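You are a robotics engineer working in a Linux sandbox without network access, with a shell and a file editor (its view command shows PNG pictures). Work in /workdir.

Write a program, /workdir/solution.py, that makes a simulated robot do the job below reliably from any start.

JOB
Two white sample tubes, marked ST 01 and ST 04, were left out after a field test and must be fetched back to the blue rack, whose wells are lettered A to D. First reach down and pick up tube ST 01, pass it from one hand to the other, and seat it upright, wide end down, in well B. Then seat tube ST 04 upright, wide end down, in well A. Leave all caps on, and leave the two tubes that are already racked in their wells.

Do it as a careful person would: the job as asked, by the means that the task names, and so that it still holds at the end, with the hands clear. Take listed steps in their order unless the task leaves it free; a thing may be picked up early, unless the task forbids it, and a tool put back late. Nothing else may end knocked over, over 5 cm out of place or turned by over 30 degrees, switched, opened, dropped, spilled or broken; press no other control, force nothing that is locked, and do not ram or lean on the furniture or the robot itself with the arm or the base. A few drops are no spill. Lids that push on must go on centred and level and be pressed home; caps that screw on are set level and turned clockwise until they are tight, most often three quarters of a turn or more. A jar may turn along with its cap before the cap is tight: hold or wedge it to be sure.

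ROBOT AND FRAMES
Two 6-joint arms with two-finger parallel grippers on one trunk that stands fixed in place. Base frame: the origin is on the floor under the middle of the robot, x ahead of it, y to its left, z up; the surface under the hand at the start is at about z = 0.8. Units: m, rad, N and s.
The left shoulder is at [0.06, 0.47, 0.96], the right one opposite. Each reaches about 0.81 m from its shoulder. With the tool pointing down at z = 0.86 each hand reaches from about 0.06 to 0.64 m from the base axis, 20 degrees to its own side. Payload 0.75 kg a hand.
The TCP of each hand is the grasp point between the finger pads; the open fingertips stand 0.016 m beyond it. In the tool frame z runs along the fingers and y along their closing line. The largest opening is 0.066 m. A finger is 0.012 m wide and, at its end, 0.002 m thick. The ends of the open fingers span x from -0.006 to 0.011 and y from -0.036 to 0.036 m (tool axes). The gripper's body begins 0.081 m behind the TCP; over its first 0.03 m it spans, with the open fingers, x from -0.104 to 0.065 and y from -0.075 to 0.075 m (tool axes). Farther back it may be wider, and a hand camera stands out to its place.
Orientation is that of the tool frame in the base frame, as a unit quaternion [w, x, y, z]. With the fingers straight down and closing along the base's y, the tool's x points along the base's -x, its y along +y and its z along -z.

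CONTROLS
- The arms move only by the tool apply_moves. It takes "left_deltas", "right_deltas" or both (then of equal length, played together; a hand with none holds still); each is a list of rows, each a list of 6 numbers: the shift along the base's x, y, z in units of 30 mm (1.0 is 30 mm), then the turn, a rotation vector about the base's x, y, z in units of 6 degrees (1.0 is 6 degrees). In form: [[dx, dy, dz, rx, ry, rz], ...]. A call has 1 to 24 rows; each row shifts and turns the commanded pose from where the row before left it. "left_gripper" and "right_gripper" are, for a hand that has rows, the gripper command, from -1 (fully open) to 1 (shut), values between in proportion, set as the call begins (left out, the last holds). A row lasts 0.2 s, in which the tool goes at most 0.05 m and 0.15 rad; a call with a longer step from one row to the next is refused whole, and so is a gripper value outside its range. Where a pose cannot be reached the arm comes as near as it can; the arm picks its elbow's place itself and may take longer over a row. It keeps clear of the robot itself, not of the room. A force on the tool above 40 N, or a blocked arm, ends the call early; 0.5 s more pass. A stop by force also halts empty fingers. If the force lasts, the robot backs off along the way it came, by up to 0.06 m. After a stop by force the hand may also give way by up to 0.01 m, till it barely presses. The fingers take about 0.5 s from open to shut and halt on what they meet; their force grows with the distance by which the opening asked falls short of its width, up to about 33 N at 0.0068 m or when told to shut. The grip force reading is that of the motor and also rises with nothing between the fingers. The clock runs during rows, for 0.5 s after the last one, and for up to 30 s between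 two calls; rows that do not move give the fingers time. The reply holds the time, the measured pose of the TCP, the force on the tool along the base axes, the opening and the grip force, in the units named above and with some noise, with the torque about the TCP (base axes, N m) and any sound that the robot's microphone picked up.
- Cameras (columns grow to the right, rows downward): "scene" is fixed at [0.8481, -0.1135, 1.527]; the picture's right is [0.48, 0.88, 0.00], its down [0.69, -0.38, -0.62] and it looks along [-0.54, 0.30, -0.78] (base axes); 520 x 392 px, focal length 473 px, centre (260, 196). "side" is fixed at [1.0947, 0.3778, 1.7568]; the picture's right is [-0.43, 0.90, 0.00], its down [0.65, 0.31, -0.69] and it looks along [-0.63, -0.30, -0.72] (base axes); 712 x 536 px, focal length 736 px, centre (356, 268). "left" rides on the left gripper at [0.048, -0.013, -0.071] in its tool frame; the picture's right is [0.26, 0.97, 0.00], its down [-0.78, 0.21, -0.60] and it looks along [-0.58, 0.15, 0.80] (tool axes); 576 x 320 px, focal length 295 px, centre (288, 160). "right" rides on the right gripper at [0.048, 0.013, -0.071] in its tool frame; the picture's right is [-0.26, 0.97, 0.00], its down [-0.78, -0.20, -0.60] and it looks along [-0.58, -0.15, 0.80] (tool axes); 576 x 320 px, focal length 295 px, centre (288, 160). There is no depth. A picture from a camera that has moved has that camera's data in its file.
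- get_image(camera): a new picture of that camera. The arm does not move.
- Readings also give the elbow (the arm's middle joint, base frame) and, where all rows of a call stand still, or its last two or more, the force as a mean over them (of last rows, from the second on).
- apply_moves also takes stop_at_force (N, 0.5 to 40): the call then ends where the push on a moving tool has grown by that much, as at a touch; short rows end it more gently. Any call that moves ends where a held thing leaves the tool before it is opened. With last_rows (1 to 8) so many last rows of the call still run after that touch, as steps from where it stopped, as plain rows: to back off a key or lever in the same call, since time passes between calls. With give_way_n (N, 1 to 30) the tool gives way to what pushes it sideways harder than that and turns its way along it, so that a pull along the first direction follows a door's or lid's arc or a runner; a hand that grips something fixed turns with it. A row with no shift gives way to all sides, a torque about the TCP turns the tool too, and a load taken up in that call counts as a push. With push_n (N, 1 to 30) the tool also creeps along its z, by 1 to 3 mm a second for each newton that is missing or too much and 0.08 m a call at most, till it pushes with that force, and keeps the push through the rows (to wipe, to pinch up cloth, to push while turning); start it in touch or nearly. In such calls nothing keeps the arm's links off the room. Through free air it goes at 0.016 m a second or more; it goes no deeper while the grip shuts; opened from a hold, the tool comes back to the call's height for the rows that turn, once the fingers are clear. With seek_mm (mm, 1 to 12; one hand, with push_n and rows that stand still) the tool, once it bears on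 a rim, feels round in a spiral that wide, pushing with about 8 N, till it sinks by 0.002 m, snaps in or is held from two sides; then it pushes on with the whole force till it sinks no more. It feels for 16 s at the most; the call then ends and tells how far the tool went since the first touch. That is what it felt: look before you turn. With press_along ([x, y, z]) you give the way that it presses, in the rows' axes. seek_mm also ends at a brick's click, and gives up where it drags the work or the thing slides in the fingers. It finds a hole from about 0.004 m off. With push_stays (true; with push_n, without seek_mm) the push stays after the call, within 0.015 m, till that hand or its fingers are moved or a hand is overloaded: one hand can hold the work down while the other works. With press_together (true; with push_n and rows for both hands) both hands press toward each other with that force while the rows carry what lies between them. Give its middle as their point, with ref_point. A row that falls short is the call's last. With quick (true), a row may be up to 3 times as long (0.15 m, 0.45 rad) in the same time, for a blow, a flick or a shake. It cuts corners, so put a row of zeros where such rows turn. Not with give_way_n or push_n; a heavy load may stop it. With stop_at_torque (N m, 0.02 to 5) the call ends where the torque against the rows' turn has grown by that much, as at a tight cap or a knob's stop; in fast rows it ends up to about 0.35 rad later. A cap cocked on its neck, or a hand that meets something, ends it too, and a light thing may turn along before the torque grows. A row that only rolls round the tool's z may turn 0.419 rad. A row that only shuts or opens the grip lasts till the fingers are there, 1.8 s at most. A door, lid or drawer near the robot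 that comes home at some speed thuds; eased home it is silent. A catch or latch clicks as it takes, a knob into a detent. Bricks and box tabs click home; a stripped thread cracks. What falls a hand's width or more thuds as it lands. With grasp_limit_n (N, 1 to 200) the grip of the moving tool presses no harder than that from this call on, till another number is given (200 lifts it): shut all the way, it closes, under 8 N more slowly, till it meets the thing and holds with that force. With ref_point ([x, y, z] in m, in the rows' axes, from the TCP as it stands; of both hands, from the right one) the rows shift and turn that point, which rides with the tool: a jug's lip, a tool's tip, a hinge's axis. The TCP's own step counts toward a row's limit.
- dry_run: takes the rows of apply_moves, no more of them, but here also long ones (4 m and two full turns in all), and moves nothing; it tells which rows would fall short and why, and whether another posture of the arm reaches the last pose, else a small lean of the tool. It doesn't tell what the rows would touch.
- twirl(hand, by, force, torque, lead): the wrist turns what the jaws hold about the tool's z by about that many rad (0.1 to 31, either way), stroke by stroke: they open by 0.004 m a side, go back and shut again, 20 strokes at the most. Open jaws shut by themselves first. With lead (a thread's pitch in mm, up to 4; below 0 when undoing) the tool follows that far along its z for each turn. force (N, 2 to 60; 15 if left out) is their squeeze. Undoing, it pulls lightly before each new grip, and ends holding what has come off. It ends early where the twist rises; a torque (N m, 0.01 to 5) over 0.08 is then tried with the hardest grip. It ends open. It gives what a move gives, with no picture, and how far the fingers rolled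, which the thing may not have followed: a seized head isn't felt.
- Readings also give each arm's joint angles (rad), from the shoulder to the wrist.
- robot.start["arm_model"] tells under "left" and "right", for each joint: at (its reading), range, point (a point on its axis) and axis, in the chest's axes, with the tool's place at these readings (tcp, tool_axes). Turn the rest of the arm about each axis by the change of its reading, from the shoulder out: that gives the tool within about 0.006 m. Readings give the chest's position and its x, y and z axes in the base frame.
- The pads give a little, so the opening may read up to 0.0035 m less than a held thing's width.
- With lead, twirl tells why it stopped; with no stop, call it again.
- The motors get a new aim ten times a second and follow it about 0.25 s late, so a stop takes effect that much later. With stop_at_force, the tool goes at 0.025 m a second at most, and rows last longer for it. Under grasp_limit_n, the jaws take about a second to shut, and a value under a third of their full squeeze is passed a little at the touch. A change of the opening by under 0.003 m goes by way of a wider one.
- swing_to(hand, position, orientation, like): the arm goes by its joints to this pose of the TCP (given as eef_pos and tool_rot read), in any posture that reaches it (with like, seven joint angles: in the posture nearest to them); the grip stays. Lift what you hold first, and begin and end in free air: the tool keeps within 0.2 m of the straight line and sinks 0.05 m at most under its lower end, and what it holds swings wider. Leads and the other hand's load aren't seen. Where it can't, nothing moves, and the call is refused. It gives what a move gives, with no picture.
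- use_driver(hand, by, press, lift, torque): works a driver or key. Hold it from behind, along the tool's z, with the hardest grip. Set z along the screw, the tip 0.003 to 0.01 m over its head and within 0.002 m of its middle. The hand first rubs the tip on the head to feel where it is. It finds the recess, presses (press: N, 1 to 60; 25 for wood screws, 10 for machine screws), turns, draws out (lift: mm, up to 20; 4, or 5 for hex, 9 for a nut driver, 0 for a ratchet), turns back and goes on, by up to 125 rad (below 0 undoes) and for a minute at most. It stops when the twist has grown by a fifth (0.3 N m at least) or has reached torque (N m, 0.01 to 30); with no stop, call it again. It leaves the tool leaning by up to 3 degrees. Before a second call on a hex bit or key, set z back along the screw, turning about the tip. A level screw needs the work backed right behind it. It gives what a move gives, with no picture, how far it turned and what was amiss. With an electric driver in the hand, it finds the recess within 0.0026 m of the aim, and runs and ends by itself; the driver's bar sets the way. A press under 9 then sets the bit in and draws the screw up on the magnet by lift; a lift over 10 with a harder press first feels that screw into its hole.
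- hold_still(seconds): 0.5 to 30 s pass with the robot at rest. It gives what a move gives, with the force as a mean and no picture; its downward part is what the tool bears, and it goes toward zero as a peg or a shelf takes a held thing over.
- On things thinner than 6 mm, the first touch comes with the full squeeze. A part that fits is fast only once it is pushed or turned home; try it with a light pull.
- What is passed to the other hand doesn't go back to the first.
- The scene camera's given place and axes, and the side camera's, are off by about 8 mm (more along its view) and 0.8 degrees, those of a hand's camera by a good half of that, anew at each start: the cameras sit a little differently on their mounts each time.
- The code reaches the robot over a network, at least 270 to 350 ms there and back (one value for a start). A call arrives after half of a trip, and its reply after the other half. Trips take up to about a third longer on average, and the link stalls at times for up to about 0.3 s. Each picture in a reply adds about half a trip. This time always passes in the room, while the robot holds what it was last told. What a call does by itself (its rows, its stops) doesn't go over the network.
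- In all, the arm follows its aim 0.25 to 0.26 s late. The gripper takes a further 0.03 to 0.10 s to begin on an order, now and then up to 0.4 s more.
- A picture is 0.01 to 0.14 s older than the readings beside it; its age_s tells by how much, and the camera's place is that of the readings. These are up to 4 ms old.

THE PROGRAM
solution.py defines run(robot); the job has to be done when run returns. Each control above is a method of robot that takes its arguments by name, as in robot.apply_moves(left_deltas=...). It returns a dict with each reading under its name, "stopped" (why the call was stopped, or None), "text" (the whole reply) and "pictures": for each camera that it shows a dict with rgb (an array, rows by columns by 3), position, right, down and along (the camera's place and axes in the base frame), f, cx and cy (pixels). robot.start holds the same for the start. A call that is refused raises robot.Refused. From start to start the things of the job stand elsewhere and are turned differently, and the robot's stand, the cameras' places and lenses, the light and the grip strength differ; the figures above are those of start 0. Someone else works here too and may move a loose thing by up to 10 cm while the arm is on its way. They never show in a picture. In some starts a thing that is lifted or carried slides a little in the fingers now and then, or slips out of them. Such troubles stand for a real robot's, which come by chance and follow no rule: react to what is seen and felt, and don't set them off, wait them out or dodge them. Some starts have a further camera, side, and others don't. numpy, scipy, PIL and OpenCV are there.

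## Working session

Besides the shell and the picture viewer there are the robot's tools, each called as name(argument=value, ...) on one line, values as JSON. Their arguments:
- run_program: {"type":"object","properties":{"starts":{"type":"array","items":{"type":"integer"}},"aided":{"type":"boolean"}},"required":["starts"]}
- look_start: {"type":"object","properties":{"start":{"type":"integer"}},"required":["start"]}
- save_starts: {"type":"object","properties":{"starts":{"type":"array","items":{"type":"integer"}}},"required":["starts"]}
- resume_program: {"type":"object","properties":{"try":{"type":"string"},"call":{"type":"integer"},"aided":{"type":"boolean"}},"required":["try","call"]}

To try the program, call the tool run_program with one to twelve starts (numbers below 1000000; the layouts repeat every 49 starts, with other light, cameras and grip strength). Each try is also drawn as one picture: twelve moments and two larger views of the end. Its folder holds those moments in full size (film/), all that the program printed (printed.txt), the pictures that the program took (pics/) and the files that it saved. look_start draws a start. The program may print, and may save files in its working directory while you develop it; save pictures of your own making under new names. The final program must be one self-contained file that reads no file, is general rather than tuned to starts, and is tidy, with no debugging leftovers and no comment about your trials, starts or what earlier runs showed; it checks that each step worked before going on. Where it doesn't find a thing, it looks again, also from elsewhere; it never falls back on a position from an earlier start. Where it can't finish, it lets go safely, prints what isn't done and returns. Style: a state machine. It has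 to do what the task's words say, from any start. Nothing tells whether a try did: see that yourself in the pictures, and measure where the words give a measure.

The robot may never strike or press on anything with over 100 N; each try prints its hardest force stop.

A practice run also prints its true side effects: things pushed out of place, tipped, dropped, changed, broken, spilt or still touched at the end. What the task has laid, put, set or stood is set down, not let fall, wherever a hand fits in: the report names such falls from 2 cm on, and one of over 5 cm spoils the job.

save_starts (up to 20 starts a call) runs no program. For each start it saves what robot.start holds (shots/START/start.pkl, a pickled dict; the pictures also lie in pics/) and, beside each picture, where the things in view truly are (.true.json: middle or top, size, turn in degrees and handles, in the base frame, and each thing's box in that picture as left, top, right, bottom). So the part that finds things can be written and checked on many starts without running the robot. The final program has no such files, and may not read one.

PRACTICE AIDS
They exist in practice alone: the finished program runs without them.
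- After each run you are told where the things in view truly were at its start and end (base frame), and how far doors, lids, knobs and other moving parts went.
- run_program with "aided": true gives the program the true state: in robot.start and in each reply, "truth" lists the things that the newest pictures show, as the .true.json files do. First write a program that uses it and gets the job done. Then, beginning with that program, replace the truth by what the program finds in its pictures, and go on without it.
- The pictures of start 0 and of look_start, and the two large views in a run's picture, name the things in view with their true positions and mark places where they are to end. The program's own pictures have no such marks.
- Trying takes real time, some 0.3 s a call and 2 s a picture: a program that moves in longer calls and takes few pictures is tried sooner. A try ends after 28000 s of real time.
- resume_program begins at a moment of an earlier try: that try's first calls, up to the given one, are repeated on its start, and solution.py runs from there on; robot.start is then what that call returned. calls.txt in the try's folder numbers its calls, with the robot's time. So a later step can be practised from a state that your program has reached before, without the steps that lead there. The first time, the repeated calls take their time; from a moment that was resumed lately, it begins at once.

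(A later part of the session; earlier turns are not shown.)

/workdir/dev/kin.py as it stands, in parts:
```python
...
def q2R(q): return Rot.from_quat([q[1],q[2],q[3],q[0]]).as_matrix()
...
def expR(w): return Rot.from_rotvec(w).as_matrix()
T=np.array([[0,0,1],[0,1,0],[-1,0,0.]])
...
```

View /workdir/dev/m0.png

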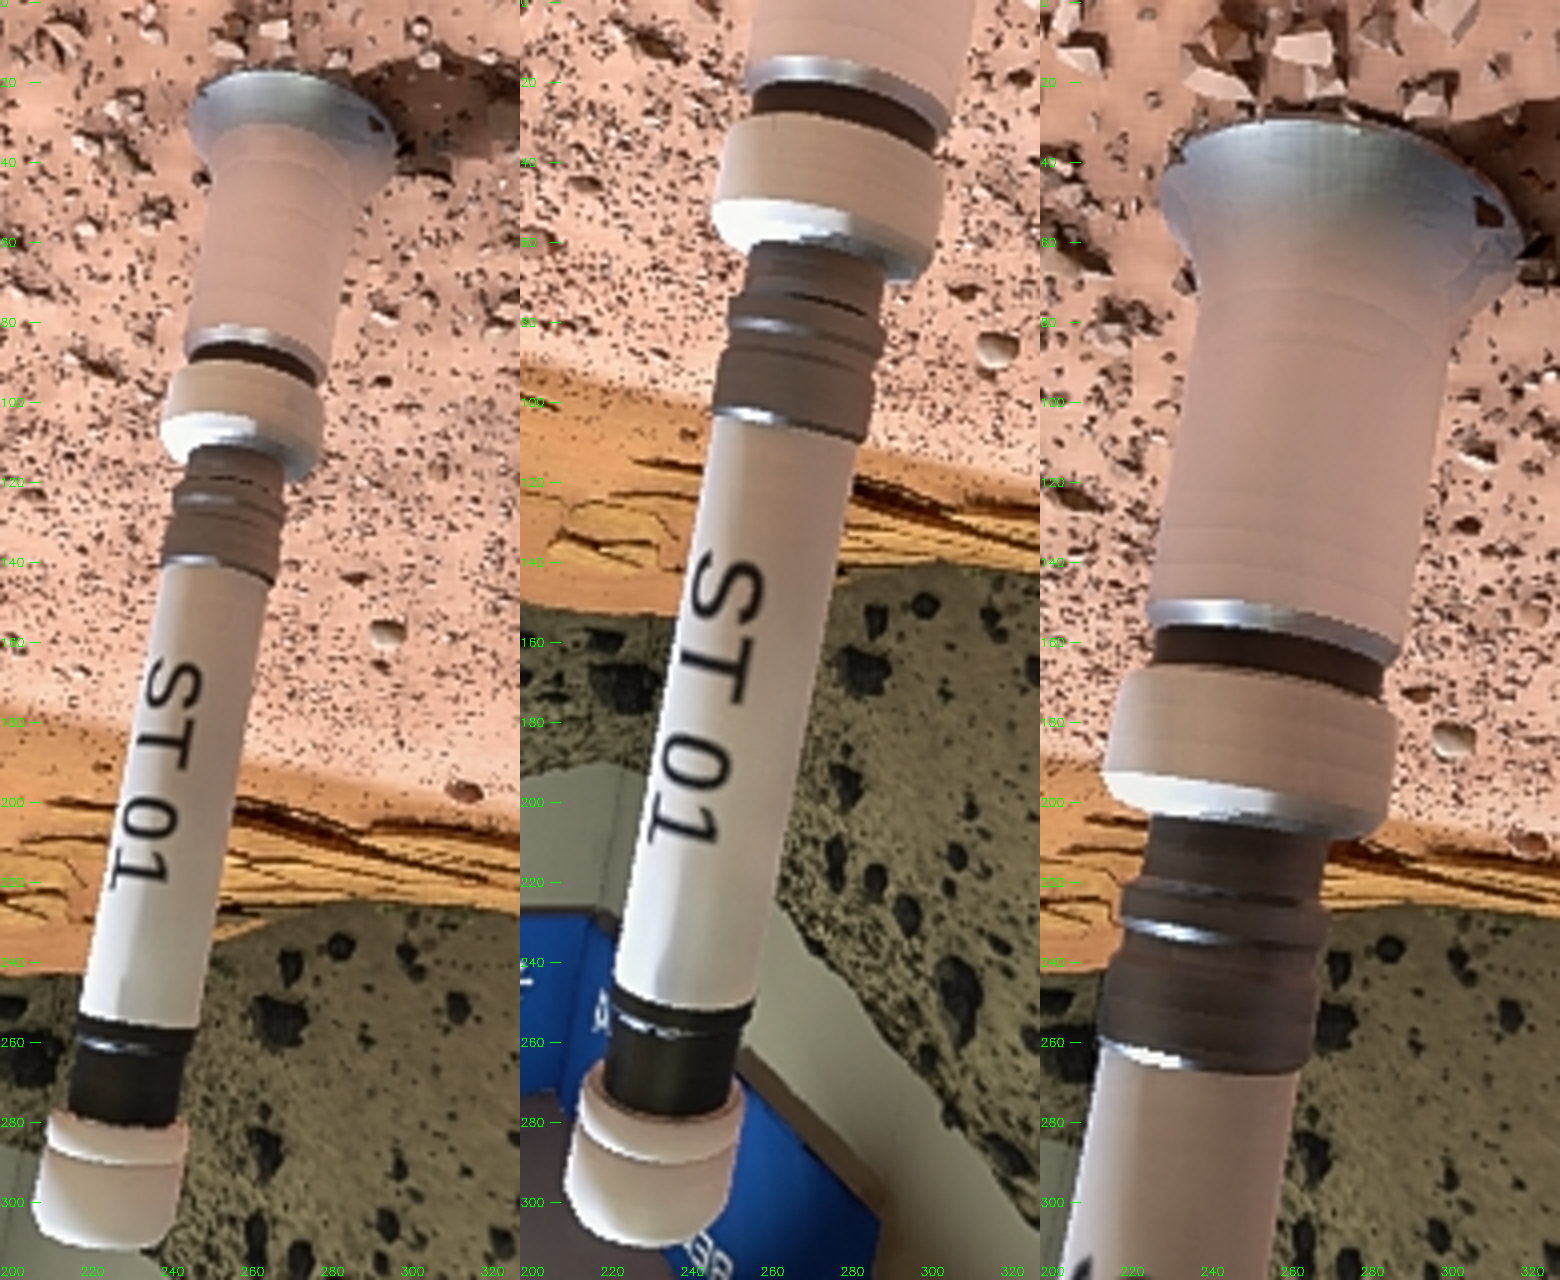

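```bash
cd /workdir; cat > dev/t2.py <<'E'
import sys,pickle,glob,numpy as np,cv2
sys.path.insert(0,'dev')
from kin import *
from scipy.optimize import least_squares
fs=sorted(glob.glob('runs/005_start8/d*.pkl'))
P=dict(r_foot=.0205,r_cyl=.0135,r_col=.014,r_shaft=.009,r_brown=.0095,r_dark=.008,r_cap=.011,r_groove=.012,
 z0=0.,z_cyl=.05,z_g0=.052,z_g1=.056,z_col=.065,z_s0=.087,z_s1=.162,z_d1=.174,z_fl=.178,z_top=.195,zS=.105,z1a=.135,z1b=.141,r_top=.009)
fixed={'r_foot','z0','z_top','r_cap','r_top'}
obs={6:(0,[('side','r_cyl',205,200),('side','r_cyl',188,330),('side','r_cyl',345,260),('side','r_cyl',331,365),('side','r_col',165,400),('side','r_col',324,430),
 ('side','r_shaft',160,580),('side','r_shaft',269,595),('side','r_shaft',82,1005),('side','r_shaft',198,1015),('side','r_cap',36,1200),('side','r_cap',180,1200),('side','r_dark',71,1090),('side','r_dark',184,1090),('side','r_brown',163,540),('side','r_brown',277,555),
 ('ring','r_foot','z0',268,70),('ring','r_foot','z0',190,112),('ring','r_foot','z0',397,148),('ring','r_cyl','z_cyl',262,327),('ring','r_groove','z_g0',260,343),('ring','r_groove','z_g1',258,364),('ring','r_col','z_col',245,415),('ring','r_shaft','z_s0',220,567),('ring','r_shaft','z_s1',140,1022),('ring','r_dark','z_d1',125,1124),('ring','r_cap','z_fl',118,1160),('ring','r_top','z_top',105,1248),('ring','r_shaft','zS',178,660),('ring','r_shaft','z1a',140,858),('ring','r_shaft','z1b',140,888)]),
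 8:(520,[('side','r_cyl',752,20),('side','r_cyl',968,40),('side','r_col',720,160),('side','r_col',940,210),('side','r_shaft',712,435),('side','r_shaft',860,460),('side','r_shaft',615,965),('side','r_shaft',753,985),('side','r_cap',570,1150),('side','r_cap',735,1165),('side','r_dark',606,1060),('side','r_dark',738,1065),('side','r_brown',717,385),('side','r_brown',873,405),
 ('ring','r_cyl','z_cyl',855,63),('ring','r_groove','z_g0',850,85),('ring','r_groove','z_g1',845,117),('ring','r_col','z_col',825,206),('ring','r_shaft','z_s0',790,426),('ring','r_shaft','z_s1',685,1007),('ring','r_dark','z_d1',665,1112),('ring','r_cap','z_fl',655,1160),('ring','r_shaft','zS',735,553),('ring','r_shaft','z1a',685,810),('ring','r_shaft','z1b',685,847)]),
 10:(1040,[('side','r_cyl',1192,330),('side','r_cyl',1150,590),('side','r_cyl',1440,400),('side','r_cyl',1408,620),('side','r_col',1112,730),('side','r_col',1394,765),('side','r_shaft',1096,1080),('side','r_shaft',1296,1100),('side','r_shaft',1067,1260),('side','r_shaft',1274,1265),('side','r_brown',1102,1010),('side','r_brown',1315,1020),
 ('ring','r_foot','z0',1350,121),('ring','r_foot','z0',1162,185),('ring','r_foot','z0',1523,255),('ring','r_cyl','z_cyl',1280,603),('ring','r_groove','z_g0',1275,629),('ring','r_groove','z_g1',1270,667),('ring','r_col','z_col',1250,785),('ring','r_shaft','z_s0',1200,1072)])}
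keys=[k for k in P if k not in fixed]
cams={i:pickle.load(open(fs[i],'rb'))['pic'] for i in obs}
def res(x):
    p=dict(P); p.update(zip(keys,x)); out=[]
    for j,(i,(off,L)) in enumerate(obs.items()):
        c=cams[i]; e=x[len(keys)+6*j:][:6]; R=expR(e[3:])@np.c_[c['right'],c['down'],c['along']]; o=c['position']+e[:3]-np.array([.635,.196,.8])
        out+=list(e[:3]/.02)+list(e[3:]/.1)
        for ob in L:
            u,v=200+(ob[-2]-off)/4,ob[-1]/4; d=R@np.array([(u-288)/c['f'],(v-160)/c['f'],1])
            if ob[0]=='side':
                out.append((abs(o[0]*d[1]-o[1]*d[0])/np.hypot(d[0],d[1])-p[ob[1]])/.0003)
            else:
                a=np.arctan2(o[1],o[0])+np.linspace(-1.6,1.6,1500); Q=np.c_[p[ob[1]]*np.cos(a),p[ob[1]]*np.sin(a),a*0+p[ob[2]]]-o
                Q=Q@R; uv=Q[:,:2]/Q[:,2:]*c['f']+[288,160]; k=np.argmin(np.hypot(*(uv-[u,v]).T)); k=min(k,1498); t=uv[k+1]-uv[k]; t/=np.hypot(*t)
                out.append((t[0]*(v-uv[k,1])-t[1]*(u-uv[k,0]))/.5)
    return np.array(out)
s=least_squares(res,np.r_[[P[k] for k in keys],np.zeros(18)],x_scale=.001,diff_step=None)
print(dict(zip(keys,(s.x*1000).round(2).tolist()))); e=s.x[len(keys):].reshape(-1,6); print((e[:,:3]*1000).round(1),np.degrees(e[:,3:]).round(2)); print(s.fun.round(1))
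E
python3 dev/t2.py
```

```text
{'r_cyl': 9.45, 'r_col': 9.82, 'r_shaft': 6.81, 'r_brown': 7.11, 'r_dark': 6.66, 'r_groove': 5.53, 'z_cyl': 33.06, 'z_g0': 33.13, 'z_g1': 36.18, 'z_col': 46.58, 'z_s0': 63.36, 'z_s1': 170.68, 'z_d1': 181.99, 'z_fl': 184.37, 'zS': 127.7, 'z1a': 151.95, 'z1b': 155.38}
[[ 52.  -19.9 -17.4]
 [ 43.3 -14.3  10.3]
 [ 41.9 -13.5  -3.9]] [[-1.26 -6.54  0.39]
 [ 2.26 -0.79  0.69]
 [ 8.89 17.74  0.29]]
[  2.6  -1.   -0.9  -0.2  -1.1   0.1   2.1  -0.8  -2.4  -0.5   2.    0.2
   0.6  -0.4   0.4   1.1  -9.6  -6.9  -0.9   1.4   1.4  -1.1 -21.6  17.6
  11.9  -9.9  -1.3   0.1  -7.8   6.4   1.5  -0.8  -1.1  -1.2  -0.8   1.
   1.1   2.2  -0.7   0.5   0.4  -0.1   0.1  -0.6   2.8   0.8   2.7  -0.4
   2.3   2.3  -1.3  -7.  -10.2   0.6  -0.9  -0.4   2.2 -10.   -0.1   1.1
  -6.3  14.5  -1.3   0.7   1.    0.6  -0.8  -0.9   2.1  -0.7  -0.2   1.6
   3.1   0.1   6.2   1.3   4.    1.6   1.3   0.7  -1.6  -2.2  -3.2  -2.3
  -0.8  -1.4   9.6  -7.4  -5.4  -0.9  -0.    0.   -0.6   0.2]
```

```bash
cd /workdir; python3 - <<'E'
s=open('dev/t2.py').read()
s=s.replace("out.append((abs(o[0]*d[1]-o[1]*d[0])/np.hypot(d[0],d[1])-p[ob[1]])/.0003)","""sg=1 if (ob[-2]-off)>{6:290-ob[-1]*.148,8:345-ob[-1]*.177,10:325-ob[-1]*.125}[i] else -1
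                out.append((-sg*(o[0]*d[1]-o[1]*d[0])/np.hypot(d[0],d[1])-p[ob[1]])/.0003)""")
s=s.replace("out.append((t[0]*(v-uv[k,1])-t[1]*(u-uv[k,0]))/.5)","out.append(((t[0]*(v-uv[k,1])-t[1]*(u-uv[k,0])) if FINE else (v-uv[750,1])*(ob[1]!='r_foot' or ob[-1] in(70,121)))/.5)")
s=s.replace("s=least_squares(res,np.r_[[P[k] for k in keys],np.zeros(18)],x_scale=.001,diff_step=None)","FINE=False\ns=least_squares(res,np.r_[[P[k] for k in keys],np.zeros(18)],x_scale=.001)\nFINE=True\ns=least_squares(res,s.x,x_scale=.001)")
open('dev/t2.py','w').write(s)
E
python3 dev/t2.py
```

```text
{'r_cyl': 13.72, 'r_col': 14.48, 'r_shaft': 9.52, 'r_brown': 10.19, 'r_dark': 8.76, 'r_groove': 12.05, 'z_cyl': 46.39, 'z_g0': 48.49, 'z_g1': 52.22, 'z_col': 63.49, 'z_s0': 88.98, 'z_s1': 162.99, 'z_d1': 177.55, 'z_fl': 182.53, 'zS': 105.62, 'z1a': 138.41, 'z1b': 142.98}
[[ 2.5  0.3 -4.2]
 [ 4.   1.4 -5. ]
 [ 2.8  1.9 -5.9]] [[2.94 2.5  0.35]
 [3.18 2.87 0.62]
 [2.82 2.15 0.48]]
[ 0.1  0.  -0.2  0.5  0.4  0.1  2.1 -2.6 -0.5  1.1  0.4  0.5  0.4  0.1
 -0.3 -1.2 -0.4  0.2 -0.2  0.4  0.7 -1.2 -0.2 -0.7  0.2  0.4  0.1 -0.5
  0.6 -0.   0.5 -0.7  0.3 -0.1 -0.4  0.1 -0.   0.2  0.1 -0.2  0.6  0.5
  0.1  0.3 -0.2  0.6 -0.9 -0.1  1.7  0.4 -1.8  0.5  0.3 -0.6  0.7 -0.6
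  0.6 -0.4  0.2  0.2 -0.2  0.1 -0.4  0.7 -0.3  0.3 -0.   0.   0.1  0.1
 -0.3  0.5  0.4  0.1  1.7 -1.1 -0.3 -0.4 -0.1 -0.6  0.7 -0.1 -0.7  0.8
  0.6 -0.1  0.1 -1.   0.3  0.2 -0.3  0.1 -0.1 -0. ]
```

```bash
cd /workdir; cat > dev/t3.py <<'E'
import sys,pickle,glob,numpy as np,cv2
sys.path.insert(0,'dev')
from kin import *
ims=[]
for cam in('left','right'):
    A=[pickle.load(open(f'shots/{s}/start.pkl','rb'))['pictures'][cam]['rgb'].max(2)<70 for s in range(60)]
    m=np.mean(A,0); ims.append(np.dstack([(m>.5)*255,m*255,m*255]).astype(np.uint8))
    c=max(cv2.findContours((m>.5).astype(np.uint8),cv2.RETR_LIST,cv2.CHAIN_APPROX_NONE)[0],key=len)
    for c in cv2.findContours((m>.5).astype(np.uint8),cv2.RETR_LIST,cv2.CHAIN_APPROX_NONE)[0]:
        if len(c)>200: print(cam,cv2.approxPolyDP(c,2,True)[:,0].tolist())
fs=sorted(glob.glob('runs/005_start8/d*.pkl'))
g=lambda i:(255*(pickle.load(open(fs[i],'rb'))['pic']['rgb']/255.)**.6).astype(np.uint8)
row2=np.hstack([g(22),g(23)])
a=g(13)[200:480,240:480]; b=g(12)[0:280,200:520]
print([f.split('/')[-1] for f in fs[11:]])
row3=np.hstack([cv2.resize(a,None,fx=2,fy=2,interpolation=cv2.INTER_CUBIC),cv2.resize(b,None,fx=2,fy=2,interpolation=cv2.INTER_CUBIC),np.zeros((560,32,3),np.uint8)])
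cv2.imwrite('dev/m0.png',np.vstack([np.hstack(ims),row2,row3])[...,::-1])
E
python3 dev/t3.py
```

```text
left [[385, 134], [378, 148], [378, 157], [396, 239], [394, 242], [398, 249], [398, 266], [402, 268], [400, 273], [406, 289], [405, 305], [409, 319], [495, 319], [491, 306], [472, 283], [474, 282], [468, 268], [457, 252], [455, 244], [466, 250], [483, 267], [489, 267], [494, 276], [510, 285], [510, 288], [520, 289], [526, 297], [522, 297], [523, 299], [529, 300], [527, 304], [532, 304], [541, 311], [543, 307], [546, 313], [550, 312], [549, 316], [558, 317], [556, 319], [575, 319], [575, 229], [461, 166], [452, 164], [409, 137], [391, 131]]
left [[173, 80], [164, 77], [19, 90], [9, 88], [9, 91], [0, 89], [0, 319], [68, 318], [73, 304], [178, 111], [181, 92]]
right [[194, 137], [182, 128], [174, 129], [2, 221], [0, 319], [32, 319], [35, 313], [39, 313], [38, 309], [43, 307], [39, 307], [37, 302], [46, 296], [48, 287], [56, 284], [55, 282], [64, 274], [66, 276], [66, 272], [74, 270], [105, 241], [107, 245], [103, 251], [108, 245], [111, 246], [105, 258], [108, 258], [103, 261], [100, 277], [92, 287], [90, 296], [81, 304], [83, 306], [76, 318], [164, 319], [170, 304], [169, 288], [176, 271], [179, 242], [197, 161]]
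right [[399, 77], [391, 87], [394, 109], [417, 152], [417, 159], [427, 171], [432, 185], [442, 198], [507, 319], [575, 319], [575, 84], [406, 74], [405, 77]]
['d011_left_b0.04_u0.04_p40.pkl', 'd012_scene_a.pkl', 'd013_side_a.pkl', 'd014_right_rack10_80.pkl', 'd015_right_rack10_60.pkl', 'd016_right_rack0_80.pkl', 'd017_right_rack30_70.pkl', 'd018_left_face.pkl', 'd019_right_face.pkl', 'd020_scene_face.pkl', 'd021_side_face.pkl', 'd022_left_half.pkl', 'd023_left_shut.pkl', 'd024_right_shut.pkl']
```

View /workdir/dev/m0.png

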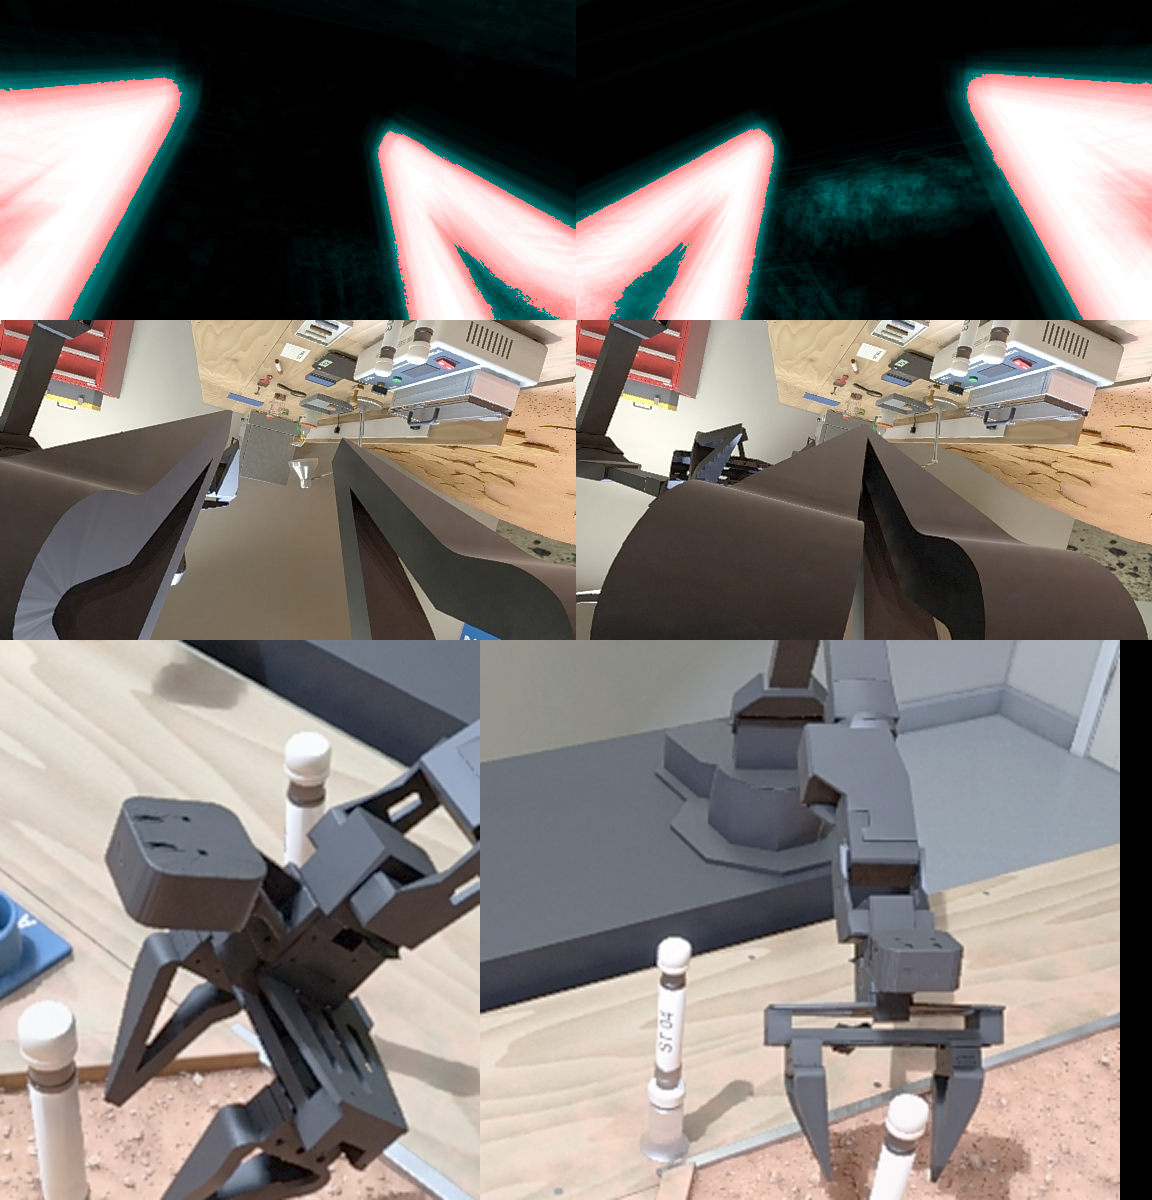

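```bash
cd /workdir; cat > dev/t4.py <<'E'
import sys,pickle,glob,numpy as np,cv2
sys.path.insert(0,'dev')
from kin import *
Rs=[];os_=[]
for s in range(60):
    d=pickle.load(open(f'shots/{s}/start.pkl','rb'))
    for h in('left','right'):
        c=d['pictures'][h]; R=q2R(d[h+'_tool_rot']); M=np.diag([1,1 if h=='left' else -1,1])
        os_.append(M@R.T@(c['position']-d[h+'_eef_pos'])); Rs.append(M@R.T@np.c_[c['right']*(1 if h=='left' else -1),c['down'],c['along']])
o=np.mean(os_,0); Rc=np.mean(Rs,0); print(o,np.std(os_,0),Rc)
# corner points per picture by line fits of the dark outline
def lines(im):
    g=cv2.GaussianBlur(im.astype(np.float32).mean(2),(0,0),.8); m=(g<62).astype(np.uint8)
    n,lab=cv2.connectedComponents(m); out=[]
    for seed,tipdir in(((30,200),(1,-.6)),((560,275),(-.7,-1))):
        k=lab[seed[1],seed[0]]
        if k==0: return None
        c=max(cv2.findContours((lab==k).astype(np.uint8),cv2.RETR_EXTERNAL,cv2.CHAIN_APPROX_NONE)[0],key=len)[:,0].astype(float)
        i=np.argmax(c@np.array(tipdir)); c=np.roll(c,-i,0); tip=c[0]
        fw,bw=(c[::-1],c) if seed[0]<100 else (c,c[::-1])
        L=[]
        for seg in(bw[12:110],fw[5:18],fw[40:180]):
            vx,vy,x,y=cv2.fitLine(seg.astype(np.float32),cv2.DIST_HUBER,0,.01,.01).ravel(); L.append(np.cross([x,y,1],[x+vx,y+vy,1]))
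        X=lambda a,b:(lambda p:p[:2]/p[2]+.5)(np.cross(a,b))
        out.append([X(L[0],L[1]),X(L[1],L[2]),X(L[0],[1,0,-(80 if seed[0]<100 else 480)]),X(L[2],[0,1,-280])])
    return np.array(out)
A=[]
for s in range(60):
    d=pickle.load(open(f'shots/{s}/start.pkl','rb'))
    for h in('left','right'):
        im=d['pictures'][h]['rgb']; r=lines(im if h=='left' else im[:,::-1])
        if r is not None: A.append(r)
A=np.array(A); med=np.median(A,0); good=np.abs(A-med).max((1,2,3))<45; print(len(A),good.sum()); m=A[good].mean(0); print(m.round(1),A[good].std(0).round(1))
ray=lambda uv:Rc@np.array([(uv[0]-288)/294.6,(uv[1]-160)/294.6,1])
for k,y in((0,-.033),(1,.033)):
    for j in range(4):
        r=ray(m[k,j]); print(k,j,'on face',((o+r*(y-o[1])/r[1])*1000).round(1),'on z=16',((o+r*(.016-o[2])/r[2])*1000).round(1))
# outer upper edge: intersect the two planes (mirror the second)
M=np.diag([1,-1,1.]); n0=np.cross(ray(m[0,0]),ray(m[0,2])); n1=M@np.cross(ray(m[1,0]),ray(m[1,2]))
for z in(.016,0,-.02,-.04):
    print(z,np.linalg.solve([n0,n1,[0,0,1]],[n0@o,n1@(M@o),z])*1000)
n0=np.cross(ray(m[0,1]),ray(m[0,3])); n1=M@np.cross(ray(m[1,1]),ray(m[1,3]))
for z in(.016,0,-.02,-.04):
    print(z,np.linalg.solve([n0,n1,[0,0,1]],[n0@o,n1@(M@o),z])*1000)
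E
python3 dev/t4.py
```

```text
[ 0.04812038 -0.01275019 -0.07127917] [0.00088265 0.00074984 0.00062464] [[ 2.56148336e-01 -7.75847740e-01 -5.76588996e-01]
 [ 9.66638199e-01  2.05532045e-01  1.52857771e-01]
 [-7.73227496e-05 -5.96505509e-01  8.02607208e-01]]
100 73
[[[184.6  75.8]
  [183.1 105.9]
  [ 80.5  84.7]
  [ 87.6 280.5]]

 [[389.4 126.4]
  [377.7 148.1]
  [480.5 177.1]
  [403.1 280.5]]] [[[11.1  9.6]
  [10.5 10. ]
  [ 0.  14.7]
  [19.   0. ]]

 [[ 9.2  7.6]
  [ 8.9  7.1]
  [ 0.  12.3]
  [11.1  0. ]]]
0 0 on face [ 11.4 -33.    9.1] on z=16 [  8.2 -34.7  16. ]
0 1 on face [  1.7 -33.    9.4] on z=16 [ -2.1 -34.7  16. ]
0 2 on face [ 28.6 -33.  -38. ] on z=16 [ -2.9 -65.8  16. ]
0 3 on face [ -3.3 -33.  -44.4] on z=16 [-118.8  -78.4   16. ]
1 0 on face [ 8.5 33.  14.9] on z=16 [ 8.  33.6 16. ]
1 1 on face [-0.6 33.  14.9] on z=16 [-1.2 33.6 16. ]
1 2 on face [ 22.   33.  -27.2] on z=16 [-3.5 77.8 16. ]
1 3 on face [-11.   33.  -29.7] on z=16 [-75.9  83.3  16. ]
0.016 [  6.43057206 -39.72590578  16.        ]
0 [  9.58154357 -47.27058952   0.        ]
-0.02 [ 13.52025796 -56.7014442  -20.        ]
-0.04 [ 17.45897235 -66.13229888 -40.        ]
0.016 [ -3.71921824 -35.24596173  16.        ]
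0 [-10.35199488 -37.18192089   0.        ]
-0.02 [-18.64296567 -39.60186985 -20.        ]
-0.04 [-26.93393646 -42.0218188  -40.        ]
```

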